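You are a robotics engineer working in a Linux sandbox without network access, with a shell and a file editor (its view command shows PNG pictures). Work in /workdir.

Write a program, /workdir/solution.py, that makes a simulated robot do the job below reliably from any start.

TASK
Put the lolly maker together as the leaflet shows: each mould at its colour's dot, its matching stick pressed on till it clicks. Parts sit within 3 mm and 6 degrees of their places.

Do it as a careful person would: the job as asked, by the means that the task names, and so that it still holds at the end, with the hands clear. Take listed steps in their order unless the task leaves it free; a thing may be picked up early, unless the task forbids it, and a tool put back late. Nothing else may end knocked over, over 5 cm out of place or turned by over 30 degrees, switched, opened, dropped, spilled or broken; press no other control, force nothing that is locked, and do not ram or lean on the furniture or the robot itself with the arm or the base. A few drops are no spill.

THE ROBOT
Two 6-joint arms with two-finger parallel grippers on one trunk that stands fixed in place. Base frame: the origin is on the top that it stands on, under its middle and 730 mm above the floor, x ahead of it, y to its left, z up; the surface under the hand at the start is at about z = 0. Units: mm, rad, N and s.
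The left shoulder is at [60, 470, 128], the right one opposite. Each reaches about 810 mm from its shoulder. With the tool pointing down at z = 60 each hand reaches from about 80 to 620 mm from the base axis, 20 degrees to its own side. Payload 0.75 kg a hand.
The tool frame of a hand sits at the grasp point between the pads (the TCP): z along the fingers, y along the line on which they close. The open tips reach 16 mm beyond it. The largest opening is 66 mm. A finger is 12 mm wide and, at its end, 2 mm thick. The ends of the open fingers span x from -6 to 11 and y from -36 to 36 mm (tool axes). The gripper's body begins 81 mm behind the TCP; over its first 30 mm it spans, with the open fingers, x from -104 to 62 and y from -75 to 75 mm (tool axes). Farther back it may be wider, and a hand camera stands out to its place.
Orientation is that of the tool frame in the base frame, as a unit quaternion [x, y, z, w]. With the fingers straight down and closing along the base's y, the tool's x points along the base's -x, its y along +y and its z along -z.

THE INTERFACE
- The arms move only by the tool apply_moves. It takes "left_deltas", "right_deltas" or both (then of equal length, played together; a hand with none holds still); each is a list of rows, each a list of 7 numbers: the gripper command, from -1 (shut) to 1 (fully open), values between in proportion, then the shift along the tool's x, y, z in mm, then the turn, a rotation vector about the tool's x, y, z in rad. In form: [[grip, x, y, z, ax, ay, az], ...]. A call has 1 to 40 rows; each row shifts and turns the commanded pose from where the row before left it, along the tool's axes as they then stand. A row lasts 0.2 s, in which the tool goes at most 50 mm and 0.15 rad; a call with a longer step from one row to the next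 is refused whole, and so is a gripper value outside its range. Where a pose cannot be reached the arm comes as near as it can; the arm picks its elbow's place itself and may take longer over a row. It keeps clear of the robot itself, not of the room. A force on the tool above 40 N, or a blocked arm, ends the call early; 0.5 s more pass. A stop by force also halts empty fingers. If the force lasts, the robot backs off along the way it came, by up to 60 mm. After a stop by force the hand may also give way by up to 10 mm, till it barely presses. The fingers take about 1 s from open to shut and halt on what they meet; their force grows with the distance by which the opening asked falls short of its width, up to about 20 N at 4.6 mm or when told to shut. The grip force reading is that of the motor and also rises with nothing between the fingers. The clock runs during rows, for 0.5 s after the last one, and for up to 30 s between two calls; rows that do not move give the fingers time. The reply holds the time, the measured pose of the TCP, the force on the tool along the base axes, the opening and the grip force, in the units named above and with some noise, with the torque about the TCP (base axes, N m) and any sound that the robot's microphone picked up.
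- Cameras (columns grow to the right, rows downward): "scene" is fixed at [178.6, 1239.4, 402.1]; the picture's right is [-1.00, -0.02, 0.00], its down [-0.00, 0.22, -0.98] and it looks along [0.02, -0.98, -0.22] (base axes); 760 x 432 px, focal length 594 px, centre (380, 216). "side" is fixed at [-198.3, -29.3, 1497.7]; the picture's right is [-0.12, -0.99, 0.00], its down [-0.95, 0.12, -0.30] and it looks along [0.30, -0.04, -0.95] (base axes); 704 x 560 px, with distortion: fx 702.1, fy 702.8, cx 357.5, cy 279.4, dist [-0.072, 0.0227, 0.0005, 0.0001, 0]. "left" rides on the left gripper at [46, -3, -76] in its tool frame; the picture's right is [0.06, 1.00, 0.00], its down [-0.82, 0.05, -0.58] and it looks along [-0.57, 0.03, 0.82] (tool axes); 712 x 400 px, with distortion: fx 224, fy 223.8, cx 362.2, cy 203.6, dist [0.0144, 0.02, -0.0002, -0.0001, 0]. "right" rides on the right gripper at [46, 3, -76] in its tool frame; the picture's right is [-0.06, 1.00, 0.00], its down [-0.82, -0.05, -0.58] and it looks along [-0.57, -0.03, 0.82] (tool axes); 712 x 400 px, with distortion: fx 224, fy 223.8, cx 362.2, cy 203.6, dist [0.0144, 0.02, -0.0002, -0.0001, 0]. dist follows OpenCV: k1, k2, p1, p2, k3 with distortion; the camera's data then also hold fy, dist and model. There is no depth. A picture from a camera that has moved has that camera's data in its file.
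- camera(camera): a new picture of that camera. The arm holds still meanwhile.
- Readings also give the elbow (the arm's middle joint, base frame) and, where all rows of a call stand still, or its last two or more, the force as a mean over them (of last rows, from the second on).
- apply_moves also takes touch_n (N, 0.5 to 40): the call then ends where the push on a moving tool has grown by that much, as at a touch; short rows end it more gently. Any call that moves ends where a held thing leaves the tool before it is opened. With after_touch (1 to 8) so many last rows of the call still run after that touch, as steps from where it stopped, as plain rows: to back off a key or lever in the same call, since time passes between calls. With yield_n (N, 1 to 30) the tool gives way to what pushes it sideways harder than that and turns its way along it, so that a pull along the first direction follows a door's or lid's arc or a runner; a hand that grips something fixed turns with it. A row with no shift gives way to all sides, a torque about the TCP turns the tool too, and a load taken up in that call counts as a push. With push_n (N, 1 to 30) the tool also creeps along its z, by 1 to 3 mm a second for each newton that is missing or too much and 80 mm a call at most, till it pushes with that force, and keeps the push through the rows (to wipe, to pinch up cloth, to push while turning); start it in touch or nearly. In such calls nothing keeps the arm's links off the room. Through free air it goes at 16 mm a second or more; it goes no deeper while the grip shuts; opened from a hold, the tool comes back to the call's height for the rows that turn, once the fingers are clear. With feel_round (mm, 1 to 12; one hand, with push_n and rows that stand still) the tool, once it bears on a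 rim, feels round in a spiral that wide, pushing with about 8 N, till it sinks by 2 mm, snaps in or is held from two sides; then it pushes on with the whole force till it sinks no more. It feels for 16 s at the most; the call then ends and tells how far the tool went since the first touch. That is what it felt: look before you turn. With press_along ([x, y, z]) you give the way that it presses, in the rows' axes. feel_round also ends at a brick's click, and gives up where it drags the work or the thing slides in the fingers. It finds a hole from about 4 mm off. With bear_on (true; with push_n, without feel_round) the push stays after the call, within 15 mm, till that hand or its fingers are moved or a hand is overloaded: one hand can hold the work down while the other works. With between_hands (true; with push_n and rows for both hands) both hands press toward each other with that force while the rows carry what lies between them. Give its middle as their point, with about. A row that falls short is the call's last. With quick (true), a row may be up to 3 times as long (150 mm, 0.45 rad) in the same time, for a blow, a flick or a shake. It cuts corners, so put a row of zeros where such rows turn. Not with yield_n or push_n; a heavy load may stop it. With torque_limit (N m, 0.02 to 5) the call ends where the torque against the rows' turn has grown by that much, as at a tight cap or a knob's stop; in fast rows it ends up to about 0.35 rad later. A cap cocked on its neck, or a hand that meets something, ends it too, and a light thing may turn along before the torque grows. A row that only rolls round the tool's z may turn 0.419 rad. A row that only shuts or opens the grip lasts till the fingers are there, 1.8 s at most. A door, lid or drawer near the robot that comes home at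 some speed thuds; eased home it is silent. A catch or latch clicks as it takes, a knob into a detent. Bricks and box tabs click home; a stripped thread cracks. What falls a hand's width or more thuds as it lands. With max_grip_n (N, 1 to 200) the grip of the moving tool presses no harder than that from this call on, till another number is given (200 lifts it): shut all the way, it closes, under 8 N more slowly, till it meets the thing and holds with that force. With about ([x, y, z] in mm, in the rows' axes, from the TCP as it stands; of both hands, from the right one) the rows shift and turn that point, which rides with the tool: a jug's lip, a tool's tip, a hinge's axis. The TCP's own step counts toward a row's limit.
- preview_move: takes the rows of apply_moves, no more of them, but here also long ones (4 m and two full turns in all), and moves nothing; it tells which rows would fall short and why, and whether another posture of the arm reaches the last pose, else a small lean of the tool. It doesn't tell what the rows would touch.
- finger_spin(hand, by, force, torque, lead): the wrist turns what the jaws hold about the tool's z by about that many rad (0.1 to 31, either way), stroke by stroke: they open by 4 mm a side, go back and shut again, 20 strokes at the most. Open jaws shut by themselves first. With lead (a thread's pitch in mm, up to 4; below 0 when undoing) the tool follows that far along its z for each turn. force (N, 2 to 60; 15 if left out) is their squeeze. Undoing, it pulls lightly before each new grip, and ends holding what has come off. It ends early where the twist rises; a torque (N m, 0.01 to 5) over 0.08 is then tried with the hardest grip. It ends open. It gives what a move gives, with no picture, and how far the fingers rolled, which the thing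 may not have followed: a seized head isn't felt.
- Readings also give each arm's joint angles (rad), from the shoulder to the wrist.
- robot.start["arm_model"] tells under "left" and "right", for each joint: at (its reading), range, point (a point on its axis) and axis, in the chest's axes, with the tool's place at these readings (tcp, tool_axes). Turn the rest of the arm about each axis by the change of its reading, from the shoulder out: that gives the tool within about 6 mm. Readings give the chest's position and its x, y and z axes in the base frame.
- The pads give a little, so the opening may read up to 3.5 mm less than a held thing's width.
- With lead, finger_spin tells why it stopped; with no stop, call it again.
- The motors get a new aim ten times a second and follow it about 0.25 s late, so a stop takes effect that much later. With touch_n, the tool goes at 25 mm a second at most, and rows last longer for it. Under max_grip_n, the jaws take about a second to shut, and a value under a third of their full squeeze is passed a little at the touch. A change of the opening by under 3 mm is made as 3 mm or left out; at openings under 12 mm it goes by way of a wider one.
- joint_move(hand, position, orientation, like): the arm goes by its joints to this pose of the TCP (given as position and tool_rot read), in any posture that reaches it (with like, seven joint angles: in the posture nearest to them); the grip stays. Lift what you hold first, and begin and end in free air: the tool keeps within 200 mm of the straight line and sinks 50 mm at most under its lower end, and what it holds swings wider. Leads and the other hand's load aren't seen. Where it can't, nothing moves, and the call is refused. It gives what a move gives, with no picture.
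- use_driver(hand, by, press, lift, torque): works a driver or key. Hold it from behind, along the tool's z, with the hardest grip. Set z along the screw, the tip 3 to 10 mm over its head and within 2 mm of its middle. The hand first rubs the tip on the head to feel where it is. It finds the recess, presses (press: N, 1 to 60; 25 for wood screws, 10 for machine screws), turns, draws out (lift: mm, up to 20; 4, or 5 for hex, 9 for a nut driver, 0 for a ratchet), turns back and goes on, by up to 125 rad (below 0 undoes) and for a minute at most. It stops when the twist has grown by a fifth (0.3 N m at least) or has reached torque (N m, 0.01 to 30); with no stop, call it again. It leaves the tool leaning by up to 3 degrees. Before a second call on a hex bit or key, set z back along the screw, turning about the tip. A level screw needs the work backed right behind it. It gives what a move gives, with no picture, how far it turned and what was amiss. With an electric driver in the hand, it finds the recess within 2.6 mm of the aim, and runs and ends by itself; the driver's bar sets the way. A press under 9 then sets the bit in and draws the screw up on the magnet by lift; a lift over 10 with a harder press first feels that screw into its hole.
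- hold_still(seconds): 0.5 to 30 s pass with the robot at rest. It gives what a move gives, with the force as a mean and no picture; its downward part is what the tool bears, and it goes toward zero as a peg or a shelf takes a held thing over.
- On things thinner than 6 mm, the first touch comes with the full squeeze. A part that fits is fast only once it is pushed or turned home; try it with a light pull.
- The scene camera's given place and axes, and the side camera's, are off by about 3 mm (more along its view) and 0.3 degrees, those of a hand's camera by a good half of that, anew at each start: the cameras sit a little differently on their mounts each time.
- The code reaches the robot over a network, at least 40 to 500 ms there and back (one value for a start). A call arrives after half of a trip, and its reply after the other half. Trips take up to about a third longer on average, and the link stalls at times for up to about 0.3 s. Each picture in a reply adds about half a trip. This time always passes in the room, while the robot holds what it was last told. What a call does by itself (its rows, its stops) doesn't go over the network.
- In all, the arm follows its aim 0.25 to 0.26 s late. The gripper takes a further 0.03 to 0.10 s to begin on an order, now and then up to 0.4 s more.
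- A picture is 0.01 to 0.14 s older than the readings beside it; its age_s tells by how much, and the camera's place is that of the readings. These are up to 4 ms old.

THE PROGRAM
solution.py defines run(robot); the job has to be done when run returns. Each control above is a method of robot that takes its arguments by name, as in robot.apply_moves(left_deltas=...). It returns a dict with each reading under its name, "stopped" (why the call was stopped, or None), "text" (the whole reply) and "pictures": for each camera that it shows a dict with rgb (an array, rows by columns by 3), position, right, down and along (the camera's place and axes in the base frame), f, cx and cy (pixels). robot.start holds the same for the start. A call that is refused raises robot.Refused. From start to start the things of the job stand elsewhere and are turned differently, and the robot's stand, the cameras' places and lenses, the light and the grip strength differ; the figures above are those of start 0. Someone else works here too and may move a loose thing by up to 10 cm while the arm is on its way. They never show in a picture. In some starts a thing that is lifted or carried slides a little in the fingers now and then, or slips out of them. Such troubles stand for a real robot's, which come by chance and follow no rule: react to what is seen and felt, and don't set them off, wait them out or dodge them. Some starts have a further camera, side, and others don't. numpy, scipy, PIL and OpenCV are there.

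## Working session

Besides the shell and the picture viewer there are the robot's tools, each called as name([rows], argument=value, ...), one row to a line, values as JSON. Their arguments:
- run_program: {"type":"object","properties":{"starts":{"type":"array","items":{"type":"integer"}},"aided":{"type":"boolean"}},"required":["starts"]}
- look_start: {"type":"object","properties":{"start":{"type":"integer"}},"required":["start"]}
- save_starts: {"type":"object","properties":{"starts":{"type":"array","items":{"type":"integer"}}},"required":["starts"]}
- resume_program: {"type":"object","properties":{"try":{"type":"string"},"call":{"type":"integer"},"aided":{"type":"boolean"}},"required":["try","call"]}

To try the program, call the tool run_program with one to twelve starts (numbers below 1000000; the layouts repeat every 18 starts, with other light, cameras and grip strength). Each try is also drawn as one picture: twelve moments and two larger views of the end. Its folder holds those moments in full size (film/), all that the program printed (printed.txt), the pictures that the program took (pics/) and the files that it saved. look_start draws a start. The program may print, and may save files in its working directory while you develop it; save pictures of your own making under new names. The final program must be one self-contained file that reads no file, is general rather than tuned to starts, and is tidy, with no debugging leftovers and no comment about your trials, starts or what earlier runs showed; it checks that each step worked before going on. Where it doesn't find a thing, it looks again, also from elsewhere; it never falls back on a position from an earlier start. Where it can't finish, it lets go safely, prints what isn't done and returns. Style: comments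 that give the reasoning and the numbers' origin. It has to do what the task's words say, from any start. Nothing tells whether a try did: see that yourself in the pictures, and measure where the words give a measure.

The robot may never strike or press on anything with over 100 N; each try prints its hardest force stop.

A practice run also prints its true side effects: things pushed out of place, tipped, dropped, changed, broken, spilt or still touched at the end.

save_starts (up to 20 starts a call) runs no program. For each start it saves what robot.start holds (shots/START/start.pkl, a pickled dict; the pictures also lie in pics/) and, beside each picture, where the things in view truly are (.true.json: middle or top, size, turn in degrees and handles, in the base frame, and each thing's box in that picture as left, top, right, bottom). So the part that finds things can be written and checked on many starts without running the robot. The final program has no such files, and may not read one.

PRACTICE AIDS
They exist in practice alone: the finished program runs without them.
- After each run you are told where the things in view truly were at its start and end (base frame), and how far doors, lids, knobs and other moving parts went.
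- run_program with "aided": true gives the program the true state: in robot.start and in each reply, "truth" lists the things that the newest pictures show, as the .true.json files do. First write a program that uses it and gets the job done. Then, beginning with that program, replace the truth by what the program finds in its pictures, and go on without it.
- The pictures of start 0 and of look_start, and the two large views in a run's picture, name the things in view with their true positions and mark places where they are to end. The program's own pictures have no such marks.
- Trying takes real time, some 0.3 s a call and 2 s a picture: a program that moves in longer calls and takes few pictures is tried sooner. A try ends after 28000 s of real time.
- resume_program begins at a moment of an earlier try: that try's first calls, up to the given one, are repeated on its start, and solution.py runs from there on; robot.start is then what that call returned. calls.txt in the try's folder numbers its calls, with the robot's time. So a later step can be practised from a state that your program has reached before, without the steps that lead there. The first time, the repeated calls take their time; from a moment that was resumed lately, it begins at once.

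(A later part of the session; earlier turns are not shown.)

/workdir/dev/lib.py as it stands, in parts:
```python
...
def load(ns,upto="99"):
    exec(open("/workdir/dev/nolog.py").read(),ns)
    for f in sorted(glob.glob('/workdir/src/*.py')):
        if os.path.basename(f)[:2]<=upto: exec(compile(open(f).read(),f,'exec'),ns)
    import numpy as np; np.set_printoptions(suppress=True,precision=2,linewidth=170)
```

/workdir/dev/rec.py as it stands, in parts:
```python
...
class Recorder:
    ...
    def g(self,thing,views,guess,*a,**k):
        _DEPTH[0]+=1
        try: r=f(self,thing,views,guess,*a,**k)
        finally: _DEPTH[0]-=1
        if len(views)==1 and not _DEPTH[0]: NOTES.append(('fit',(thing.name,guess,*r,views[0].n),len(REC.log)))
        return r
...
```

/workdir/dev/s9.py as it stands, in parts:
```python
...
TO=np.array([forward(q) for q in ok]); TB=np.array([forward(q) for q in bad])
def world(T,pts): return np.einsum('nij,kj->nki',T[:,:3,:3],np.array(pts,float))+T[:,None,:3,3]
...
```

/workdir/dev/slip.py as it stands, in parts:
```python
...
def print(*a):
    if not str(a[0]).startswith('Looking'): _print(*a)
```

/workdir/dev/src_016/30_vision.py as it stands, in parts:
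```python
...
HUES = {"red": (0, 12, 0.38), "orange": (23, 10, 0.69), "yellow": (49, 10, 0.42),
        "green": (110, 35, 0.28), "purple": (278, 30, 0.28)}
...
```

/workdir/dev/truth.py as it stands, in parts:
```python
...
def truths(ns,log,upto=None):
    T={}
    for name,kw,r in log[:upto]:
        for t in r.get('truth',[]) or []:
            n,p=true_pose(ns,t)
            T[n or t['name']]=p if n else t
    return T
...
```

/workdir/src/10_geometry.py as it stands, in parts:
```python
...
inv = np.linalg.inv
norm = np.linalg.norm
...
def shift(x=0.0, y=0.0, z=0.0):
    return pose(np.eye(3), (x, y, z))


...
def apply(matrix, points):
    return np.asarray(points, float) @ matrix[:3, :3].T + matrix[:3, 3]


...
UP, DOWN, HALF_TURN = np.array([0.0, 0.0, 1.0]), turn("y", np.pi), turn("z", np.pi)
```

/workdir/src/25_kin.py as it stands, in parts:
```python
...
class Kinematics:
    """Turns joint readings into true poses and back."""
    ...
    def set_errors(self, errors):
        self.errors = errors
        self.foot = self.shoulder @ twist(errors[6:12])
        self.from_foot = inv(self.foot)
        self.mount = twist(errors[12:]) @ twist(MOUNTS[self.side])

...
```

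```bash
cd /workdir && cat >> dev/s9.py <<'EOF'
print('----')
def d2(T,x):
    # capsule along the axis + finger capsules (open) against a box with half sizes, and a vertical capsule
    pts=[(0,0,z) for z in np.linspace(x[0],-200,8)]; P=world(T,pts)
    F=world(T,[(0,y,z) for y in(-x[1],x[1]) for z in np.linspace(x[2],-60,4)])
    def box(P): return norm(np.maximum(np.abs(P-[x[3],0,-128])-[x[4],x[5],x[6]],0),axis=2).min(1)
    return np.minimum(box(P)-x[7],box(F)-x[8])
best=None
for k in range(12):
    init=np.array([-60,40,0,0,60,60,70,80,50.])+np.random.default_rng(k).normal(0,20,9)
    f=lambda x:np.r_[d2(TB,x)+1,np.minimum(d2(TO,x),0)]
    s=least_squares(f,init,loss='soft_l1',f_scale=2)
    if best is None or s.cost<best.cost: best=s
x=best.x; print(x.round(),np.percentile(d2(TB,x),[0,10,50,90,97,100]).round(),np.percentile(d2(TO,x),[0,1,10,50]).round())
b=d2(TB,x); 
for i in np.argsort(-b)[:5]: print(b[i].round(),bad[i],TB[i][:3,3].round(),TB[i][:3,2],TB[i][:3,0])
EOF
python3 dev/s9.py | sed -n '/----/,$p'
```

```text
----
[-135.   84.  -95.  -12.  174.  139.  208.    0.    0.] [-0. -0. -0. -0. -0. -0.] [-0. -0. -0. -0.]
-0.0 [ 0.53 -0.04  2.58  0.97  1.19  1.89] [ 70. 220. -65.] [-0.58  0.55 -0.6 ] [0.52 0.82 0.24]
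-0.0 [ 1.56  0.02  2.58 -0.72  1.42 -0.31] [132. 107. -59.] [ 0.65 -0.57 -0.51] [ 0.32 -0.41  0.86]
-0.0 [ 0.36 -0.11  2.42 -0.05  1.36  1.52] [143.  43. -70.] [-0.45 -0.22 -0.87] [-0.42  0.91 -0.01]
-0.0 [ 1.66 -0.2   2.67 -0.65  1.46  2.27] [113.  85. -45.] [ 0.65 -0.49 -0.58] [-0.66  0.02 -0.75]
-0.0 [ 1.49 -0.38  2.65  0.21  0.92  1.92] [-19. 168. -90.] [-0.17 -0.03 -0.99] [-0.83  0.54  0.13]
```

```bash
cd /workdir && cat > dev/s10.py <<'EOF'
# final stick/mould pose errors vs. the estimated in-hand pose
import sys,pickle,glob; sys.path.insert(0,'dev'); import numpy as np,truth,lib; lib.load(globals(),'25'); HUES=('red','orange','yellow','green','purple')
rows=[]
wrap=lambda a:(a+90)%180-90
for d in [d for a in sys.argv[1:] for d in sorted(glob.glob(f'runs/{a}*'))]:
    log=pickle.load(open(d+'/calls.pkl','rb')); notes=pickle.load(open(d+'/notes.pkl','rb'))
    arms={s:Kinematics(log[0][2],s) for s in('left','right')}
    for k,w,i in notes:
        if k=='cal':
            for s in arms: arms[s].set_errors(w[s].copy())
        if k=='leg': name,g,gp=w[0],w[1],w[5]; side={'L':'left','R':'right'}[g[0]]; fits=[]
        tool=lambda j:arms[side].tool(np.delete([r for n,kw,r in log[max(j-3,0):j+1] if side+'_joint angles' in r][-1][side+'_joint angles'],2)*([-1,1,1,-1,1,-1] if side=='left' else 1))
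        if k=='fit' and w[0]=='base' and w[3]>25 and w[4]>.6: base=w[2]
        if k=='survey': base=w['base']
        if k=='fit' and 'name' in dir() and w[0]==name: fits.append((w[5],w[2]))
        if k in('press','short'): j,place=fits[-1]; held=inv(tool(j))@place; end=tool(i-1); b=base
        if k=='seated' and name!='frame':
            T=truth.truths(globals(),log,i); tb=T['base']
            if tb[0,1]<0: tb=tb@HALF_TURN
            yaw=lambda P:np.degrees(np.arctan2(P[1,0],P[0,0]))
            nominal=end@inv(gp); est=end@held
            c,kk=name.split(); h=shift(44*(HUES.index(c)-2),0,16 if kk=='mould' else 98); m=41 if kk=='mould' else -10
            e=apply(inv(tb@h),apply(T[name],(0,0,m)))-[0,0,m]
            sb=1 if b[0,1]>0 else -1
            rows.append((kk,g[1],d[5:],i,wrap(yaw(T[name])-yaw(tb)),wrap(yaw(nominal)-yaw(b)),wrap(yaw(est)-yaw(b)),wrap(yaw(fits[-1][1])-yaw(b)),*e,np.degrees(np.arccos(T[name][2,2])),np.degrees(np.arccos(min(1,nominal[2,2])))))
np.set_printoptions(precision=2)
for kind,cl in(('stick','x'),('mould','x'),('mould','y')):
    r=[x for x in rows if x[:2]==(kind,cl)]; a=np.array([x[4:] for x in r])
    print(kind,cl,len(r),'cols: trueyaw nominalyaw estyaw seenyaw ex ey ez tilt nomtilt\n mean',a.mean(0),'\n std',a.std(0),'\n max',np.abs(a).max(0),'\n std true-nominal %.2f true-est %.2f true-seen %.2f'%tuple((a[:,0]-a[:,j]).std() for j in(1,2,3)))
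    for x in sorted(r,key=lambda x:-abs(x[4]))[:4]: print('   ',x[2:4],np.round(x[4:],1))
EOF
python3 dev/s10.py 014 015 016 017 018
```

```text
stick x 143 cols: trueyaw nominalyaw estyaw seenyaw ex ey ez tilt nomtilt
 mean [ 0.38  0.36 -0.    0.55 -0.34 -0.2   0.38  0.74  1.7 ] 
 std [0.64 0.65 0.18 0.73 0.61 0.96 0.5  0.81 2.78] 
 max [ 2.    1.91  0.72  2.66  2.    2.54  2.    3.   22.27] 
 std true-nominal 0.58 true-est 0.62 true-seen 0.56
    ('014_start0', 654) [ 2.   1.6  0.   2.   0.  -1.   1.   1.   1.1]
    ('016_start17', 1337) [ 2.   1.6 -0.1  1.9 -1.   0.   1.   1.   0.1]
    ('014_start0', 451) [ 1.   1.   0.2 -0.1 -1.  -1.   0.   0.   0.8]
    ('014_start0', 691) [ 1.   1.9  0.2  1.5  0.  -1.   1.   1.   0.9]
mould x 23 cols: trueyaw nominalyaw estyaw seenyaw ex ey ez tilt nomtilt
 mean [-0.35 -0.23  0.05 -1.    0.51 -0.42  0.    0.3   1.86] 
 std [0.96 0.99 0.19 1.09 0.7  0.88 0.   0.55 0.9 ] 
 max [3.   2.69 0.42 2.92 2.   2.   0.   2.   3.77] 
 std true-nominal 1.21 true-est 0.92 true-seen 0.65
    ('015_start6', 185) [-3.   0.8 -0.2 -2.9  0.  -1.   0.   0.   1.2]
    ('015_start4', 226) [-2.  -0.8 -0.1 -2.5  0.   0.   0.   0.   2.2]
    ('015_start7', 188) [-2.  -0.6  0.3 -2.4 -0.  -0.5  0.   2.   3.3]
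    ('018_start38', 195) [-2.  -1.8 -0.1 -2.5  1.9 -1.   0.   1.   2.8]
mould y 128 cols: trueyaw nominalyaw estyaw seenyaw ex ey ez tilt nomtilt
 mean [0.61 0.86 0.   0.2  0.33 0.17 0.05 0.48 2.05] 
 std [1.23 1.83 0.22 1.27 1.04 0.77 0.28 1.53 1.73] 
 max [ 5.   10.38  0.6   3.37  2.09  2.    2.   12.   10.71] 
 std true-nominal 1.87 true-est 1.19 true-seen 1.64
    ('017_start11', 367) [5.  0.6 0.5 3.4 0.  0.  0.  0.  1. ]
    ('014_start3', 336) [ 4.   0.9  0.2 -0.1 -1.   0.5  0.   0.   0.5]
    ('015_start6', 219) [ 4.   3.8 -0.2  1.5  0.  -1.   0.   0.   0.3]
    ('015_start9', 286) [ 4.   0.3  0.5 -1.9  0.   1.3  2.  12.   2.6]
```

```bash
cd /workdir && cat > dev/s11.py <<'EOF'
# later disturbances of seated parts
import sys,pickle,glob; import numpy as np
for d in [d for a in sys.argv[1:] for d in sorted(glob.glob(f'runs/{a}*'))]:
    log=pickle.load(open(d+'/calls.pkl','rb')); notes=pickle.load(open(d+'/notes.pkl','rb'))
    seated={}; legs=[]
    for k,w,i in notes:
        if k=='leg': name=w[0]; legs.append((i,w[0],w[1]))
        if k=='seated': seated[name]=i
    last={}; o=[]
    for i,(n,kw,r) in enumerate(log):
        for t in r.get('truth') or []:
            nm=t['name'].replace('lolly ','')
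            if nm in seated and i>=seated[nm]-1:
                v=np.r_[t['centre'],t['yaw'],t.get('tilt',0)]
                if nm in last:
                    dv=v-last[nm][0]; dv[3]=(dv[3]+90)%180-90
                    L=[l for l in legs if l[0]<=i][-1]
                    if (np.abs(dv[:3]).max()>=2 or np.abs(dv[3:]).max()>=2) and L[1].split()[0]!=nm.split()[0]: o.append(f'{nm} {last[nm][1]}-{i} {dv.astype(int).tolist()} in {L[1]} {L[2]}')
                last[nm]=(v,i)
    if o: print(d[5:],*o[:4],sep='\n   ')
EOF
python3 dev/s11.py 014 015 018 017
```

```text
014_start0
   frame 302-303 [0, 2, 0, 0, -1] in green mould Ly30
014_start1
   frame 306-307 [0, 0, 0, 0, 2] in green mould Ry0
   frame 307-308 [0, 0, 0, 0, -2] in green mould Ry0
   purple mould 437-438 [0, 2, 0, 0, 2] in red stick Rx15
014_start2
   frame 356-357 [0, 0, 0, 0, 2] in purple mould Ry0
   frame 357-358 [-1, 0, 0, 0, -2] in purple mould Ry0
014_start3
   frame 212-213 [-1, 0, 7, 0, 3] in orange mould Ly0
   frame 213-214 [0, 1, 2, 0, 1] in orange mould Ly0
   frame 215-216 [-1, 1, -3, 0, -2] in orange mould Ly0
   frame 216-217 [1, 0, -6, 0, -2] in orange mould Ly0
015_start4
   frame 293-294 [-1, 1, 1, 0, 3] in yellow mould Ly30
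   frame 294-295 [1, 1, -1, 0, -3] in yellow mould Ly30
015_start5
   frame 442-443 [0, 2, 0, 0, 0] in red stick Rx0
   purple mould 442-443 [0, 2, 1, 0, 1] in red stick Rx0
015_start6
   purple mould 497-498 [0, -1, -1, 0, -2] in orange stick Rx0
015_start7
   red mould 208-209 [0, -1, 0, 0, -2] in orange mould Ly15
015_start8
   frame 287-288 [0, 0, 0, 0, 2] in yellow mould Ry15
   frame 288-289 [-1, 0, 0, 0, -2] in yellow mould Ry15
015_start9
   red mould 283-284 [0, 0, 2, 4, 13] in orange mould Ly45
   green mould 483-484 [0, 1, 0, 0, 2] in red stick Ry63
   purple mould 483-484 [0, 1, 0, 0, 2] in red stick Ry63
018_start31
   frame 380-381 [-1, 0, 0, 0, 2] in purple mould Ry0
   frame 381-382 [1, 0, 0, 0, -2] in purple mould Ry0
018_start34
   frame 228-229 [-1, 0, 1, 0, 3] in orange mould Ly15
   frame 229-230 [1, 1, -1, 0, -3] in orange mould Ly15
018_start37
   orange mould 781-782 [1, -1, 0, 4, 0] in purple stick Rx0
   green mould 781-782 [0, -1, 0, 2, 0] in purple stick Rx0
   orange stick 781-782 [2, -1, 0, 5, 0] in purple stick Rx0
017_start11
   frame 471-472 [0, 0, 0, 0, 2] in purple mould Ry45
   frame 472-473 [0, 0, 0, 0, -2] in purple mould Ry45
017_start13
   yellow mould 657-658 [0, 0, 0, -2, 0] in green mould Ry0
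017_start14
   frame 869-870 [0, -1, 9, 0, 4] in red stick Ry70
   green mould 869-870 [0, -2, 0, 0, 2] in red stick Ry70
   purple mould 869-870 [0, -1, 0, 0, 2] in red stick Ry70
   frame 871-872 [0, 0, -9, 0, -4] in red stick Ry70
017_start9
   frame 365-366 [0, 0, 1, 0, 3] in orange mould Ly45
   frame 366-367 [0, 1, -1, 0, -3] in orange mould Ly45
```

```bash
cd /workdir; python3 dev/ins.py runs/018_start37 776 785 m | cut -c1-130 | grep -v -E " settle|again"; python3 - <<'EOF'
import pickle
for d,rng in (('018_start37',range(779,785)),('015_start9',range(281,287)),('017_start14',range(867,874))):
    log=pickle.load(open(f'/workdir/runs/{d}/calls.pkl','rb')); print(d)
    for i in rng:
        print('  ',i,log[i][0][:6],' '.join(f"{''.join(w[0] for w in t['name'].replace('lolly ','').split())}{[int(v) for v in t['centre']]}{t['yaw']:.0f}/{t.get('tilt',0):.0f}".replace(' ','') for t in log[i][2].get('truth') or [] if t['name'].split()[-1] in('frame','base') or (t['name'].split()[0] in('red','orange') and t['centre'][2]>50)))
EOF
python3 dev/ins.py runs/015_start9 279 286 m | cut -c1-130 | grep -v -E " settle|again"; python3 dev/ins.py runs/017_start14 864 874 m | cut -c1-130 | grep -v -E " settle|again"
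```

```text
776   r rows1 [ 325.5 -182.8  141.7] F[2. 1. 5.] o24.1 g0.2  
777   r rows2 [ 325.1 -183.1  133.4] F[1. 3. 6.] o24.1 g0.2  
778   r rows1 [ 325.3 -183.4  130. ] F[1. 3. 6.] o24.1 g0.1  
779   r rows1 [ 326.1 -184.2  125.5] F[1. 2. 6.] o24.1 g0.1  
780   r rows3 [ 326.2 -185.1  123.5] F[3. 5. 8.] o10.3 g32.8  
781 fit base n109 sh1.00 moved 1.2/0.1 z-0.3 0.9,1.3,-0.3 ax0.1 ro0.0
782   r rows3 [ 327.5 -182.4  124.1] F[ 9. 13.  1.] o10.4 g33.2  
783   r rows1 [ 328.1 -181.9  126.1] F[-3. -2. -8.] o10.3 g32.9  
784   r rows1 [ 327.7 -182.3  124.2] F[12. 10.  1.] o10.3 g32.8  
785   r rows2 [ 327.5 -181.6  124.2] F[2. 1. 8.] o10.3 g32.6  
018_start37
   779 apply_ mb[322,-98,32]-91/0 f[322,-97,52]-91/0 rm[322,-10,57]89/0 om[322,-53,57]89/0 rs[322,-10,89]89/3 os[322,-53,88]-90/0
   780 apply_ mb[322,-98,32]-91/0 f[322,-98,52]-91/0 rm[322,-10,57]89/0 om[322,-53,57]89/0 rs[322,-10,89]89/3 os[322,-53,88]-90/0
   781 camera mb[322,-98,32]-91/0 f[322,-98,52]-91/0 rm[322,-10,57]89/0 om[322,-53,57]89/0 rs[322,-10,89]89/3 os[322,-53,88]-90/0
   782 apply_ mb[322,-98,32]-91/0 f[322,-98,52]-91/0 rm[322,-10,57]89/0 om[323,-54,57]93/0 rs[322,-10,89]89/3 os[324,-54,88]-85/0
   783 apply_ mb[322,-98,32]-91/0 f[322,-97,52]-91/0 rm[322,-10,57]89/0 om[323,-54,57]93/1 rs[322,-10,89]89/3 os[324,-53,88]-86/1
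   784 apply_ mb[322,-98,32]-91/0 f[322,-97,52]-91/0 rm[322,-10,57]89/0 om[323,-54,57]93/1 rs[322,-10,89]89/3 os[324,-53,88]-86/1
015_start9
   281 apply_ mb[265,-240,32]-87/0 f[264,-241,52]-87/0 rm[261,-152,57]91/0 om[262,-198,57]92/2
   282 apply_ mb[265,-240,32]-87/0 f[264,-241,52]-87/0 rm[261,-152,57]91/0 om[262,-198,57]92/2
   283 apply_ mb[265,-240,32]-87/0 f[264,-241,52]-87/1 rm[261,-152,57]91/0 om[261,-197,57]92/1
   284 apply_ mb[264,-240,32]-87/0 f[264,-240,52]-87/0 rm[261,-152,59]95/13 om[263,-196,59]97/12
   285 camera mb[264,-240,32]-87/0 f[264,-240,52]-87/0 rm[261,-152,59]95/13 om[263,-196,59]97/12
   286 apply_ mb[264,-240,32]-87/0 f[264,-240,52]-87/0 rm[261,-152,59]95/13 om[263,-196,59]97/12
017_start14
   867 apply_ mb[280,-100,32]-90/0 f[280,-99,52]-90/0 rm[280,-12,57]90/0 om[280,-56,57]-90/0
   868 apply_ mb[280,-100,32]-90/0 f[280,-99,52]-90/0 rm[280,-12,57]90/0 om[280,-56,57]-90/0
   869 apply_ mb[280,-100,32]-90/0 f[280,-99,52]-90/0 rm[280,-12,57]90/0 om[280,-56,57]-90/0
   870 apply_ mb[280,-100,32]-90/0 f[280,-100,61]-90/4 rm[280,-12,57]90/0 om[280,-56,57]-90/0 rs[343,-36,81]141/78
   871 camera mb[280,-100,32]-90/0 f[280,-100,61]-90/4 rm[280,-12,57]90/0 om[280,-56,57]-90/0 rs[344,-36,81]141/78
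   872 apply_ mb[280,-100,32]-90/0 f[280,-100,52]-90/0 rm[280,-12,57]90/0 om[280,-56,57]-90/0 rs[276,-6,201]-81/10
   873 camera mb[280,-100,32]-90/0 f[280,-100,52]-90/0 rm[280,-12,57]90/0 om[280,-56,57]-90/0 rs[275,-5,201]-81/11
279   l rows1 [ 268.2 -190.5   87.7] F[ 6. -6. 13.] o41.9 g33.0  
280   l rows1 [ 268.1 -190.9   87.7] F[ 6. -6. 13.] o41.9 g32.7  
281   l rows1 [ 268.5 -191.5   89.5] F[ 5. -0. 11.] o41.9 g33.1  
282   l rows1 [ 268.  -191.2   88.4] F[ 7. -4. 17.] o41.9 g32.8  
283 short -0.6 [ 6.6 -3.6 16.7]
283   l rows3 [ 262.5 -192.1   82. ] F[ 3. -2. 10.] o55.2 g0.7  
284   l rows12 [ 250.3 -140.7  126.6] F[  7. -20.  -2.] o55.0 g0.1  
285 fit orange mould n37 sh0.97 moved 2.7/8.2 z16.4 -0.1,1.0,-2.0 ax9.5 ro8.9
286 seated 3.6 8.7
286 LEG yellow mould Ry15 6.3 True
286   l rows25 [300.1 477.8 260. ] F[10. -1.  5.] o55.0 g0.2  
864   r rows1 [380.1 -73.5  28.9] F[18. 13. -5.] o35.9 g0.1  
865   r rows3 [376.4 -71.3  23.2] F[-0. -1.  5.] o35.9 g0.2  
866   r rows1 [374.5 -67.9  20.1] F[2. 1. 5.] o35.9 g0.0  
867   r rows1 [371.9 -67.1  15.4] F[5. 3. 3.] o35.9 g0.1  
868   r rows1 [372.5 -65.7  18.3] F[-14. -11.   1.] o35.9 g0.1  
869   r rows3 [372.2 -65.9  18.5] F[-12. -10.   2.] o22.5 g33.1  
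870   r rows13 [372.1 -66.6  95.2] F[  1.   2. -10.] o22.5 g33.2  
871 fit red stick n113 sh0.88 moved 13.3/33.0 z80.7 14.1,-12.1,-2.3 ax156.2 ro4.3
872   r rows25 [279.5 -25.4 237.2] F[11. 14.  4.] o21.8 g33.3  
873 fit red stick n107 sh0.95 moved 4.6/11.8 z209.6 3.3,0.4,-1.2 ax1.9 ro3.6
874   r rows8 [281.4 -24.5 197.5] F[ -8. -14.  -6.] o21.8 g33.0  
```

```bash
cd /workdir && ls && wc -l src/*.py && cat src/55_plan.py
```

```text
build.sh
dev
pics
runs
shots
solution.py
src
start0
v
   65 src/10_geometry.py
   89 src/20_shapes.py
   82 src/25_kin.py
  227 src/30_vision.py
  154 src/40_arm.py
   43 src/45_room.py
  369 src/50_scene.py
  178 src/55_plan.py
  417 src/60_job.py
 1624 total

# ------------------------------------------------------------------------------------------------
# Choosing how to take a part and where to put it. One pick and put is a leg. A part that no leg
# brings to its place is first set down where the other hand, or another grasp, can go on with it.
# ------------------------------------------------------------------------------------------------

@dataclass(eq=False)
class Grasp:
    pose: np.ndarray    # the tool's, in the part's frame
    width: float
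    opening: float
    cost: float
    drop: float         # how far above its place the part is let go; nan if it can't go there so

    def resembles(self, other):
        return norm(difference(self.pose, other.pose) / spread(15, 15, 15, 22, 22, 22)) < 1


Leg = namedtuple("Leg", "cost arm grasp goal final")
NO_LEG = Leg(np.inf, None, None, None, False)
# The hand comes and goes along its fingers, from this far back; the camera then sees past them.
STANDOFF = 75.0


def grasps(shape, point, widths, closings, tilts, depths, cost, drop=0.0):
    """Grasps at a point of a part, where it has round ends and these widths along x and y.

    The fingers close at an angle from y, are tilted about that line from straight above, and reach
    one of the depths past the point. Grasps in which the hand would hit the part are left out.
    """
    room = Room(shape.points, lambda points: -np.inf)
    for closing, tilt, depth, flip in itertools.product(closings, tilts, depths, (np.eye(4), HALF_TURN)):
        # The pads' middle is 3 mm along the tool's x, their end 16 mm along its z.
        tool = (shift(*point) @ turn("z", closing * DEG) @ DOWN @ turn("y", tilt * DEG)
                @ flip @ shift(-3, 0, depth - 16))
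        width = widths[0] + (widths[1] - widths[0]) * np.cos(closing * DEG)
        opening = min(width + 12, WIDE_OPEN)
        if min(room.round_hand(tool, gap) for gap in (width + 4, opening)) > 1:
            yield Grasp(tool, width, opening, cost + min(abs(tilt), 45) / 15 + 0.3 * (max(depths) - depth), drop)


def both_ways(*angles):
    return sorted({sign * angle for angle in angles for sign in (1, -1)})


# Fingers close on the flat sides or on the round ends. Closing askew holds less well, but lets the
# hand lean away from something tall that a part has fallen beside.
SIDES, ENDS, ASKEW = (90,), (0,), both_ways(15, 30)
MOUTH, HANDLE, CAP, BLADE = (26.9, 42.9), (12, 24), (32.8, 48.8), (4, 13)
GRASPS = {
    # The fingers go into two rings and hold the one between, so the long frame can't see-saw.
    "frame": [grasp for k in (0, 1, -1) for grasp in grasps(
        FRAME, (PITCH * k, 0, 28), (59.4, 59.4), SIDES, both_ways(0, 15, 30, 45), (9,), 8 * abs(k))],
    "mould": [*grasps(MOULD, (0, 0, 66), MOUTH, SIDES, both_ways(0, 15, 30), (12,), 0),
              *grasps(MOULD, (0, 0, 66), MOUTH, ENDS, both_ways(0, 15, 30, 45, 60, 75, 90), (10, 7), 2),
              *grasps(MOULD, (0, 0, 66), MOUTH, both_ways(12, 20), both_ways(60, 90), (5, 2.5), 12, np.nan),
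              *grasps(MOULD, (0, 0, 25), (24.6, 40.6), ENDS, both_ways(90, 115, 135), (8,), 8, np.nan),
              *grasps(MOULD, (0, 0, 40), (26.3, 42.3), both_ways(12, 20), both_ways(90, 120), (5, 2.5), 14, np.nan)],
    # Only a hand that comes along a stick can press it home. One that comes from the side leaves it
    # in its mould at a height at which the hand still clears the other moulds.
    "stick": [*grasps(STICK, (0, 0, 14), HANDLE, SIDES, both_ways(0, 15, 30), (8,), 0),
              *grasps(STICK, (0, 0, 14), HANDLE, ENDS, both_ways(0, 15, 30), (8,), 2),
              *grasps(STICK, (0, 0, 16), HANDLE, ENDS, both_ways(45, 57, 63, 70, 77), (7, 5.5, 4), 3, 16),
              *grasps(STICK, (0, 0, 24), HANDLE, ENDS, both_ways(90, 105), (6, 4), 3, 16),
              *grasps(STICK, (0, 0, 31), HANDLE, ENDS, both_ways(108, 120), (5,), 5, np.nan),
              *grasps(STICK, (0, 0, 2), CAP, ENDS, both_ways(75, 90, 108, 120, 135), (8,), 7, np.nan),
              *grasps(STICK, (0, 0, 2), CAP, ASKEW, both_ways(75, 108, 135), (8, 6), 14, np.nan),
              *grasps(STICK, (0, 0, 14), HANDLE, ASKEW, both_ways(75, 100), (6,), 14, np.nan),
              *[grasp for z, cost in ((-18, 2), (-28, 2), (-42, 4)) for grasp in grasps(
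                  STICK, (0, 0, z), BLADE, ENDS, both_ways(75, 90, 105, 120, 135), (11, 7), cost, np.nan)],
              *grasps(STICK, (0, 0, -22), BLADE, ASKEW, both_ways(75, 105, 135), (10, 7), 12, np.nan)]}


def strain(q):
    """What a posture costs. A straight elbow follows sluggishly, and under 0.8 rad its friction alone
    reads as nearly the 40 N at which the robot stops. One folded beyond 2.6 rad can bring the hand
    against the arm's own turret. A wrist joint near its end has no play left."""
    if q is None:
        return np.inf
    play = np.minimum(q - LOWEST, HIGHEST - q)[3:].min()
    return np.maximum([1 - q[2], 0.8 - q[2], q[2] - 2.5, 0.3 - play], 0) @ [10, 25, 60, 10]


def distrust(alike):
    """What it costs to try the same again; the first failure may have been mere chance."""
    return 1.5 * sum(alike) ** 2


def handling(arm, grasp, place, room, rise):
    """What it costs to take or leave a part at a place, lifting or lowering it by rise."""
    tool = place @ grasp.pose
    way = [tool, tool @ shift(z=-25), tool @ shift(z=-STANDOFF), shift(z=25) @ tool, shift(z=rise) @ tool]
    if any(arm.solve(stop) is None for stop in way):
        return np.inf
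    gap = AMPLE
    for stop in way:
        gap = min(gap, room.round_hand(stop, grasp.opening))
        if gap < 1:
            return np.inf
    return strain(arm.solve(tool)) + 12 / gap


def resting_places(thing, attitude, room, floor):
    """Poses in which a part could be set down on free floor, each with what its crowding costs."""
    footprint = np.unique(np.round(apply(attitude, thing.shape.points) * [0.125, 0.125, 0]), axis=0) * 8
    for x, y, heading in itertools.product(range(120, 451, 30), range(-420, 301, 30), range(0, 360, 30)):
        place = flat_pose(x, y, heading * DEG)
        # The trays' rims are among the things that it has to keep off.
        gap = room.round_load(apply(place, footprint) + [0, 0, TRAY_RIM])
        if gap > 15:
            again = distrust(norm(leg.goal[:2, 3] - (x, y)) < 50 for leg in thing.tried)
            yield 60 / gap + abs(y) / 300 + again, shift(z=floor(place[None, :3, 3])[0]) @ place @ attitude


def stopover(thing, scene, attitude, starts, ends):
    """The best leg to a resting place: one of the starts puts it there, one of the ends takes it on."""
    room, bare = scene.room(thing), Room(np.zeros((0, 3)), lambda points: 0)
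    stages = [[leg for leg in legs if bare.round_hand(attitude @ leg.grasp.pose, leg.grasp.opening) > 1][:12]
              for legs in (starts, ends) if legs]
    places = []
    for crowding, place in resting_places(thing, attitude, room, scene.floor) if all(stages) else ():
        # Postures are quick to judge, and give a least cost by which to spare most clearance checks.
        least = crowding + sum(min(leg.cost + strain(leg.arm.solve(place @ leg.grasp.pose)) for leg in legs)
                               for legs in stages)
        places.append((least, crowding, place))
    best = NO_LEG
    for least, crowding, place in sorted(places, key=lambda one: one[0])[:150]:
        if least < best.cost:
            first, *onward = [cheapest(leg._replace(cost=leg.cost + handling(leg.arm, leg.grasp, place, room, 60))
                                       for leg in legs) for legs in stages]
            cost = crowding + first.cost + sum(leg.cost for leg in onward)
            best = cheapest([best, Leg(cost, first.arm, first.grasp, place, False)])
    return best


def cheapest(legs):
    return min(legs, key=lambda leg: leg.cost, default=NO_LEG)


def plan(thing, arms, scene, reluctance):
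    """The next leg for a part; a stopover is chosen only if it saves more than reluctance."""
    room, home = scene.room(thing), scene.home(thing)
    # A part that is already on its way in needs no lift, and a stick then needs a hand that can press.
    inside = scene.at_home(thing)
    way_in = 12 if inside else WAY_IN[thing.kind] + 10
    starts, ends, direct = [], [], []
    for arm, grasp in itertools.product(arms, GRASPS[thing.kind]):
        cost = grasp.cost + distrust(leg.arm is arm and grasp.resembles(leg.grasp) for leg in thing.tried)
        start = cost + handling(arm, grasp, thing.place, room, 12 if inside else 70)
        starts.append(Leg(start, arm, grasp, None, False))
        if grasp.drop == 0 or (grasp.drop > 0 and not inside):
            final = []
            for goal in (shift(z=grasp.drop) @ home @ way for way in (np.eye(4), HALF_TURN)):
                # The camera has the dots in sight only from their own side of the base.
                behind = apply(inv(home) @ goal @ grasp.pose, arm.mount[:3, 3])[1] > 0
                if not inside or goal[:3, 0] @ thing.place[:3, 0] > 0:
                    end = handling(arm, grasp, goal, room, way_in - grasp.drop) + grasp.drop / 4 + 3 * behind
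                    final.append(Leg(end, arm, grasp, goal, True))
            leg = cheapest(final)
            ends.append(leg._replace(cost=leg.cost + cost))
            direct.append(leg._replace(cost=leg.cost + start))
    starts, ends = ([leg for leg in sorted(legs, key=lambda leg: leg.cost) if leg.cost < np.inf]
                    for legs in (starts, ends))
    if not starts or not ends:
        raise Setback(f"no hand can {'reach the place of' if starts else 'take'} the {thing.name}")
    best = cheapest(direct)
    if best.cost < (np.inf if inside else starts[0].cost + ends[0].cost + reluctance):
        return best
    # Where no one stopover will do, a part is at least brought out into the open.
    usual, tilted, _ = ATTITUDES[thing.kind]
    for attitude, onward in ((usual, ends), (tilted, ends), (usual, [])):
        relay = stopover(thing, scene, attitude, starts, onward)
        best = cheapest([best, relay._replace(cost=relay.cost + reluctance)])
        if best.cost < np.inf:
            return best
    raise Setback(f"there is no way to bring the {thing.name} to its place")
```

```bash
cd /workdir && cat src/60_job.py
```

```text
# ------------------------------------------------------------------------------------------------
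# The job.
# ------------------------------------------------------------------------------------------------

# The points of each part that have to find their way in.
LEADING = {"frame": [(-POST, 0, 0), (POST, 0, 0)], "mould": [(0, 0, 0)], "stick": [(0, 0, -7)]}
# Other starts for a fit: where a part may have rolled to, and how it may have slid in the fingers.
SMALL_SHIFTS = [sign * 7 * axis for axis in np.eye(6)[2::-1] for sign in (1, -1)]
SLIDES = [spread(x, 0, z, 0, angle, 0) for x, z in ((0, 0), (0, 6), (5, 0), (-5, 0), (0, 12))
          for angle in (0, 12, -12, 25, -25)][1:]


class Job:
    def __init__(self, robot):
        self.arms = [Arm(robot, "right"), Arm(robot, "left")]
        self.scene, self.calibrated = Scene(), False
        self.random = np.random.default_rng(0)
        # While a part is in the fingers: the leg that would put it back.
        self.way_back = None

    # ---- Getting about ----

    def detours(self, arm, goal):
        """Pairs of postures by which to go to a goal, from the straight way to ever wider ones."""
        def raised(q, lift):
            # Straight up, and by leaning the shoulder back, which goes at any reach.
            over = arm.solve(shift(z=400 * lift) @ arm.tool(q)) if lift else None
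            return [np.maximum(q - [0, lift, 0, 0, 0, 0], LOWEST)] + [over] * (over is not None)

        for lifts in sorted(itertools.product((0, 0.1, 0.22, 0.4), repeat=2), key=sum):
            yield from itertools.product(raised(arm.joints, lifts[0]), raised(goal, lifts[1]))
        # Round the robot's pole, or out of a corner, a way has to be found by chance.
        for width in np.linspace(0.1, 0.4, 200):
            steps = width * self.random.normal([0, -0.7, -0.3, 0, 0, 0], [0.7, 0.7, 0.7, 1, 1, 1], (2, 6))
            yield np.clip(steps + [arm.joints, goal], LOWEST, HIGHEST)

    def route(self, arm, goal):
        """The postures by which an arm and its load get through free air to a goal."""
        room = self.scene.room(arm.load)

        def gap(q):
            tool = arm.tool(q)
            gap = room.round_hand(tool, arm.opening)
            if arm.load:
                points = apply(tool @ arm.held, arm.load.shape.points[::7])
                gap = min(gap, room.round_load(points), np.min(points[:, 2] - room.floor(points)))
            return gap

        ends = [(arm.tool(q)[:3, 3], gap(q)) for q in (arm.joints, goal)]
        best, best_spare = None, -np.inf
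        for count, (first, last) in enumerate(self.detours(arm, goal)):
            corners = [arm.joints, first, last, goal]
            way = [q for a, b in zip(corners, corners[1:]) for q in between(a, b, 15)]
            gaps = np.array([gap(q) for q in way])
            # The room asked for grows from what the two ends have; 25 mm are wished for, 8 needed.
            asked = np.min([0.8 * end_gap + 0.12 * norm([arm.tool(q)[:3, 3] - end for q in way], axis=1)
                            for end, end_gap in ends], axis=0)
            spare = np.min(gaps - np.minimum(asked, 25))
            if spare > best_spare and np.min(gaps - np.minimum(asked, 8)) > -3:
                best, best_spare = corners, spare
            # The longer the search takes, the less it insists.
            if best_spare > -1 - max(count - 40, 0):
                break
        if best is None:
            raise Setback("there is no clear way")
        return [b for a, b in zip(best, best[1:]) if np.any(a != b)] or [goal]

    def travel(self, arm, goal):
        if goal is None:
            raise Setback("the pose is out of reach")
        arm.renew_command()
        arm.move(self.route(arm, goal), 35)
        if np.abs(arm.joints - goal).max() > 0.05:
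            arm.command_known = False
            raise Setback("the arm didn't get where it was sent")

    def park(self, arm):
        parked = arm.solve(shift(300, 480 * arm.sign, 260) @ DOWN)
        if np.abs(parked - arm.joints).max() > 0.1:
            self.travel(arm, parked)

    def make_way_for(self, arm):
        self.park(self.arms[1 - self.arms.index(arm)])

    def look_from(self, arm, posture):
        """A picture is of use even if the arm stops short of the posture, as it tells its own place."""
        with suppress(Setback):
            self.travel(arm, posture)
        return arm.look()

    # ---- Calibrating ----

    @staticmethod
    def high_postures(arm, point, distances):
        """Postures from which a point is seen, with the hand clear of whatever may stand on the table."""
        # Within 200 mm of its own shoulder's axis the hand gets in the arm's way.
        return np.array([q for distance in distances for q, _ in arm.viewpoints(point, distance)
                         if UNSEEN.round_hand(arm.tool(q), WIDE_OPEN) >= AMPLE and norm(forward(q)[:2, 3]) > 200])

    def sweep(self, arm, from_elsewhere):
        """Pictures of an arm's half of the table, from the middle outward."""
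        self.make_way_for(arm)
        stops = [(195, -25), (245, -8), (335, -5), (370, 15)]
        for y in (0, 200, 400, 600) if from_elsewhere else (90, 300, 510):
            for x, lean in stops:
                if from_elsewhere:
                    postures = self.high_postures(arm, (2 * x - 280, y * arm.sign, 20), (270, 340))
                    posture = self.random.choice(postures) if len(postures) else arm.joints
                else:
                    posture = arm.solve(shift(x, y * arm.sign, 225) @ turn("y", -lean * DEG) @ DOWN)
                yield self.look_from(arm, posture)
            stops.reverse()

    def first_sight_of_base(self):
        """Reads the dots' order; returns the base's rough pose."""
        for from_elsewhere, arm in itertools.product((False, True), self.arms):
            for view in self.sweep(arm, from_elsewhere):
                order, slots, pixels = dots_in(view, list(itertools.permutations(HUES)))
                if len(slots) == 5:
                    # A row reads the same from either end, but the plate lies on one side of it only.
                    sides = [base_at(view, s, pixels) for s in (slots, 4 - slots)]
                    white = [view.shows("white", apply(side, DOT_PLACES + [0, 25, 0])) for side in sides]
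                    if all(seen.sum() > 1 for _, seen in white):
                        side = int(np.argmax([np.median(values[seen]) for values, seen in white]))
                        self.scene.set_order(order[::-1] if side else order)
                        return sides[side]
        raise Setback("the base isn't in sight")

    def calibrate(self):
        """Finds the arms' errors from pictures of the base's dots, taken in very unlike postures."""
        for arm in self.arms:
            arm.set_errors(np.zeros(18))
        base, sightings = self.first_sight_of_base(), []
        right, left = self.arms
        # The first arm looks again at the end, which would show if the base was moved meanwhile.
        for arm, count in ((right, 9), (left, 9), (right, 2)):
            self.make_way_for(arm)
            postures = self.high_postures(arm, apply(base, DOT_PLACES[2]), (230, 280, 340))
            chosen = [view.joints for view, _, _ in sightings if view.arm is arm] or [arm.joints]
            tour = []
            for _ in range(count):
                unlike = norm((postures[:, None] - (chosen + tour)) * [3, 2, 2, 1, 1.5, 0.7], axis=2).min(1)
                tour.append(postures[np.argmax(unlike)])
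            while tour:
                view = self.look_from(arm, tour.pop(int(np.argmin(norm(np.array(tour) - arm.joints, axis=1)))))
                _, slots, pixels = dots_in(view, [self.scene.order])
                if len(slots):
                    sightings.append((view, slots, pixels))
        misses = self.adjust(base, sightings)
        LOG("cal", {a.side: a.errors.copy() for a in self.arms}, misses)
        fewest = min(sum(view.arm is arm for view, _, _ in sightings) for arm in self.arms)
        if fewest < 5 or np.sum(misses > 1.5) > 1:
            raise Setback("the pictures of the base don't agree")
        self.calibrated = True

    def adjust(self, base, sightings):
        """Fits both arms' errors and the base's pose; returns how far each picture is off, in pixels."""
        def residuals(numbers):
            for arm, errors in zip(self.arms, numbers[3:].reshape(2, 18)):
                arm.set_errors(errors * SPREAD)
            self.scene.base.place = base @ flat_pose(*(numbers[:3] * [20, 20, 0.05]))
            dots, rows = apply(self.scene.base.place, DOT_PLACES), []
            for view, slots, pixels in sightings:
                view.camera = view.arm.tool(view.joints) @ view.arm.mount
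                rows.append((view.project(dots[slots]) - pixels).ravel())
            return rows

        # A dot's middle is good to about 0.3 pixels.
        best = least_squares(lambda numbers: np.r_[np.concatenate(residuals(numbers)) / 0.3, numbers[3:]],
                             np.zeros(39), loss="soft_l1", f_scale=2)
        return np.array([np.abs(row).max() for row in residuals(best.x)])

    # ---- Looking ----

    def survey(self):
        """Finds everything on the table anew, looking from other places while something is missing."""
        scene, views = self.scene, []
        for from_elsewhere in (False, True, True):
            views += [view for arm in self.arms for view in self.sweep(arm, from_elsewhere)]
            scene.find_fixtures(views)
            if scene.find_base(views):
                scene.find_parts(views)
                LOG("survey", {t.name: t.place for t in scene.others()}, [t.name for t in scene.parts() if t.place is None])
                if all(thing.place is not None for thing in scene.parts()):
                    break
        scene.review()

    def measure(self, thing, view, doubt, reach=8):
        """Corrects a thing's pose by a picture, which has to show it about there."""
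        place, in_sight, share = self.scene.fit_near(thing, [view], thing.place, doubt, shift(*thing.middle()),
                                                     SMALL_SHIFTS, reach)
        if in_sight > 15:
            if share < 0.55:
                raise Setback(f"the {thing.name} isn't where it was expected")
            thing.place = place

    def measure_load(self, arm, view):
        """Corrects the pose of the part in the fingers. The pads leave it free along x and z and about y."""
        thing = arm.load
        thing.place, _, share = self.scene.fit_near(thing, [view], view.tool @ arm.held, spread(2, 0.7, 2, 1.5, 4, 3),
                                                    view.tool, SLIDES, 8)
        if share < 0.5:
            raise Setback(f"the {thing.name} doesn't sit in the fingers as it did")
        arm.held = inv(view.tool) @ thing.place

    def measure_base(self, view):
        """Corrects the base's pose by its dots, and checks by them and its moulds that it wasn't moved."""
        scene = self.scene
        place, in_sight, share = scene.fit(scene.base, [view], scene.base.place, spread(3, 3, 0.5, 0.1, 0.1, 2),
                                           pivot=shift(*apply(scene.base.place, DOT_PLACES[2])), reach=8)
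        if in_sight > 25 and share > 0.6:
            scene.move_base(place)
            return
        fits = [scene.fit(mould, [view], mould.place, spread(2, 2, 2, 2, 2, 2)) for mould in scene.moulds if mould.seated]
        if max([in_sight] + [fit[1] for fit in fits]) > 25 and not any(fit[1] > 15 and fit[2] > 0.6 for fit in fits):
            raise Setback("the base isn't where it was")

    # ---- Handling ----

    def take(self, arm, thing, grasp):
        """Comes to a part along the fingers, measuring it twice on the way, and grips it."""
        self.make_way_for(arm)
        arm.asked_opening = grasp.opening
        for listener in self.arms:
            listener.sounds = thing.sounds
        standoff = thing.place @ grasp.pose @ shift(z=-STANDOFF)
        self.travel(arm, arm.solve(standoff))
        self.measure(thing, arm.look(), spread(3, 3, 3, 4, 4, 4))
        try:
            arm.settle(thing.place @ grasp.pose @ shift(z=-28), sideways=1.5)
            self.measure(thing, arm.look(), spread(1.5, 1.5, 1.5, 2, 2, 2), reach=5)
            tool = thing.place @ grasp.pose
            if arm.feel(tool, tool[:3, 2], (21, 14, 8, 3)) > 10:
                raise Setback(f"something holds up the fingers on their way to the {thing.name}")
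            arm.settle(tool, sideways=1.2, height=1.2)
            arm.set_fingers(0)
            # The pads give by up to 3.5 mm.
            if not -5 < arm.opening - grasp.width < 3:
                raise Setback(f"the fingers didn't close on the {thing.name} as meant")
        except Setback:
            arm.set_fingers(grasp.opening)
            arm.line(standoff)
            raise
        self.way_back = Leg(0, arm, grasp, thing.place, False)
        arm.load, arm.held = thing, inv(arm.pose()) @ thing.place
        # The pads have brought it to their middle.
        arm.held = shift(y=-apply(arm.held, grasp.pose[:3, 3])[1]) @ arm.held

    def bring_over(self, arm, goal, height):
        """Carries the part in the fingers to about that height over a goal."""
        self.travel(arm, arm.solve(arm.farthest(goal @ inv(arm.held), UP, height)))

    def set_down(self, arm, goal, height):
        """Lowers the part in the fingers, by feel from that height on, till it rests."""
        tool = goal @ inv(arm.held)
        arm.settle(shift(z=height) @ tool, sideways=1.5)
        if arm.feel(tool, -UP, [*np.arange(height - 6, 6, -6), 4, 2, 0, -2, -4, -6]) > 11:
            raise Setback(f"the {arm.load.name} didn't come down to the table")

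    def put_in(self, leg, way_in):
        """Lowers the part in the fingers into its place from way_in above it, trying anew if it catches."""
        arm, thing, scene = leg.arm, leg.arm.load, self.scene
        on_base = inv(scene.base.place) @ leg.goal

        def tool(rise=0):
            return shift(z=rise) @ scene.base.place @ on_base @ inv(arm.held)

        def check():
            view = arm.look()
            self.measure_load(arm, view)
            self.measure_base(view)

        height = (arm.pose() - tool())[2, 3]
        if thing.kind == "stick" and height < 8:
            # Its plug is in the mould, which guides it better than the little that shows of it could.
            self.measure_base(arm.look())
            arm.settle(tool(max(height, 2)), apply(arm.held, LEADING["stick"]), 1.3)
            self.press(arm, tool())
            return
        check()
        for _ in range(4):
            arm.settle(tool(way_in + 7), sideways=2)
            check()
            leading = apply(arm.held, LEADING[thing.kind])
            arm.settle(tool(way_in + 4), leading, 1.0 if thing.kind == "frame" else 1.3)
            if thing.kind != "stick":
                short = arm.feel(tool(), -UP, [*np.arange(way_in - 1, 3, -6), 2, 0, -2, -4, -6, -8, -10])
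                LOG("short", round(short, 1), arm.force)
                if short < 4.5:
                    return
            # Over its last 30 mm a stick rubs in its mould and would lift it, so from there it only goes on.
            elif arm.feel(tool(), -UP, np.arange(way_in, 12 - leg.grasp.drop, -6)) + leg.grasp.drop < 45:
                if not leg.grasp.drop:
                    self.press(arm, tool())
                return
            LOG("retry")
            arm.line(shift(z=way_in + 7 - (arm.pose() - tool())[2, 3]) @ arm.pose(), 6)
        raise Setback(f"the {thing.name} doesn't go down to its place")

    @staticmethod
    def press(arm, tool):
        """Presses a stick on, a little harder with each step, till it clicks."""
        def height():
            return (arm.pose() - tool)[2, 3]

        aims = np.r_[np.arange(height() - 4, 11, -4), 9, 7, 5, np.arange(3, -30, -1.5)]
        for aim in aims[aims < height() + 2]:
            # A push fit takes up to 25 N, friction reads as 7 more, and the robot stops at 40.
            if (arm.load.clicked() and height() < 3) or arm.force[2] > 33 or norm(arm.force) > 37:
                break
            if aim == 9:
                arm.settle(shift(z=aim) @ tool, apply(arm.held, LEADING["stick"]), 1.0, 5)
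            else:
                arm.line(shift(z=aim) @ tool)
        arm.load.silent_presses += not arm.load.clicked()
        LOG("press", arm.load.clicked(), aim, (arm.pose() - tool)[:3, 3], arm.force)

    @staticmethod
    def release(arm, grasp):
        thing, arm.load = arm.load, None
        thing.place = arm.pose() @ arm.held
        arm.relax()
        arm.set_fingers(grasp.opening)
        arm.back_off(-arm.pose()[:3, 2], STANDOFF)

    def do_leg(self, thing, leg):
        arm, scene = leg.arm, self.scene
        inside = scene.at_home(thing) and leg.final
        self.take(arm, thing, leg.grasp)
        way_in = 4 if inside else WAY_IN[thing.kind] - leg.grasp.drop
        if not inside:
            thing.sounds.clear()
            arm.back_off(UP, 80)
            self.measure_load(arm, arm.look())
            self.bring_over(arm, leg.goal, way_in + 50 if leg.final else 60)
        if leg.final:
            self.put_in(leg, way_in)
        else:
            self.measure_load(arm, arm.look())
            self.set_down(arm, leg.goal, 14)
        self.release(arm, leg.grasp)
        if leg.final and leg.grasp.drop:
            # It may have fallen onto the rim or have stayed as it was; the next look will tell.
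            thing.place = shift(z=10) @ scene.home(thing)
            return
        self.measure(thing, arm.look(), spread(3, 3, 3, 5, 5, 6))
        if leg.final:
            distance, angle = thing.distance(scene.home(thing))
            LOG("seated", round(distance, 1), round(angle, 1))
            # A stick that is all the way down, and takes two full presses in silence, has clicked unheard.
            fast = thing.kind != "stick" or thing.clicked() or (thing.silent_presses > 1 and distance < 3)
            thing.seated = fast and distance < 6 and angle < 5.5

    def bring_home(self, thing):
        if thing.place is None:
            raise Setback(f"the {thing.name} isn't in sight")
        for legs in range(6):
            leg = plan(thing, self.arms, self.scene, 4 + 6 * legs)
            LOG("leg", thing.name, leg)
            thing.tried.append(leg)
            self.do_leg(thing, leg)
            if thing.seated:
                return
        raise Setback(f"the {thing.name} doesn't get to its place")

    # ---- Recovering ----

    def free_hand(self, arm):
        """Gets a hand empty and up. A part that it holds is left in its place or goes back."""
        thing, leg = arm.load, self.way_back
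        if thing:
            thing.place = arm.pose() @ arm.held
            if arm.opening < leg.grasp.width - 6:
                thing.place, arm.load = None, None
                arm.set_fingers(leg.grasp.opening)
            elif self.scene.at_home(thing):
                self.release(arm, leg.grasp)
        if arm.pose()[2, 3] < 200:
            arm.back_off(UP, 80)
        if arm.load:
            try:
                # That is high enough for a stick that came out of a holder.
                self.bring_over(arm, leg.goal, 110)
                self.set_down(arm, leg.goal, 72)
            finally:
                self.release(arm, leg.grasp)
        arm.asked_opening = WIDE_OPEN

    def run(self):
        """Each round begins with a look at everything; the job is done when that finds all in place."""
        for _ in range(25):
            try:
                for arm in self.arms:
                    self.free_hand(arm)
                if not self.calibrated:
                    self.calibrate()
                self.survey()
                missing = [thing for thing in self.scene.parts() if not thing.seated]
                if not missing:
                    break
                for thing in missing:
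                    self.bring_home(thing)
            # Pictures with nothing of use in them can leave a calculation without data.
            except (Setback, ValueError, IndexError) as setback:
                LOG("setback", str(setback))
                print(f"Looking again, as {setback}.")
        for arm in self.arms:
            with suppress(Setback):
                self.free_hand(arm)
                self.park(arm)
        missing = [thing.name for thing in self.scene.parts() if not thing.seated]
        print(f"Not in place: {', '.join(missing)}." if missing else "The lolly maker is put together.")


def run(robot):
    Job(robot).run()
```

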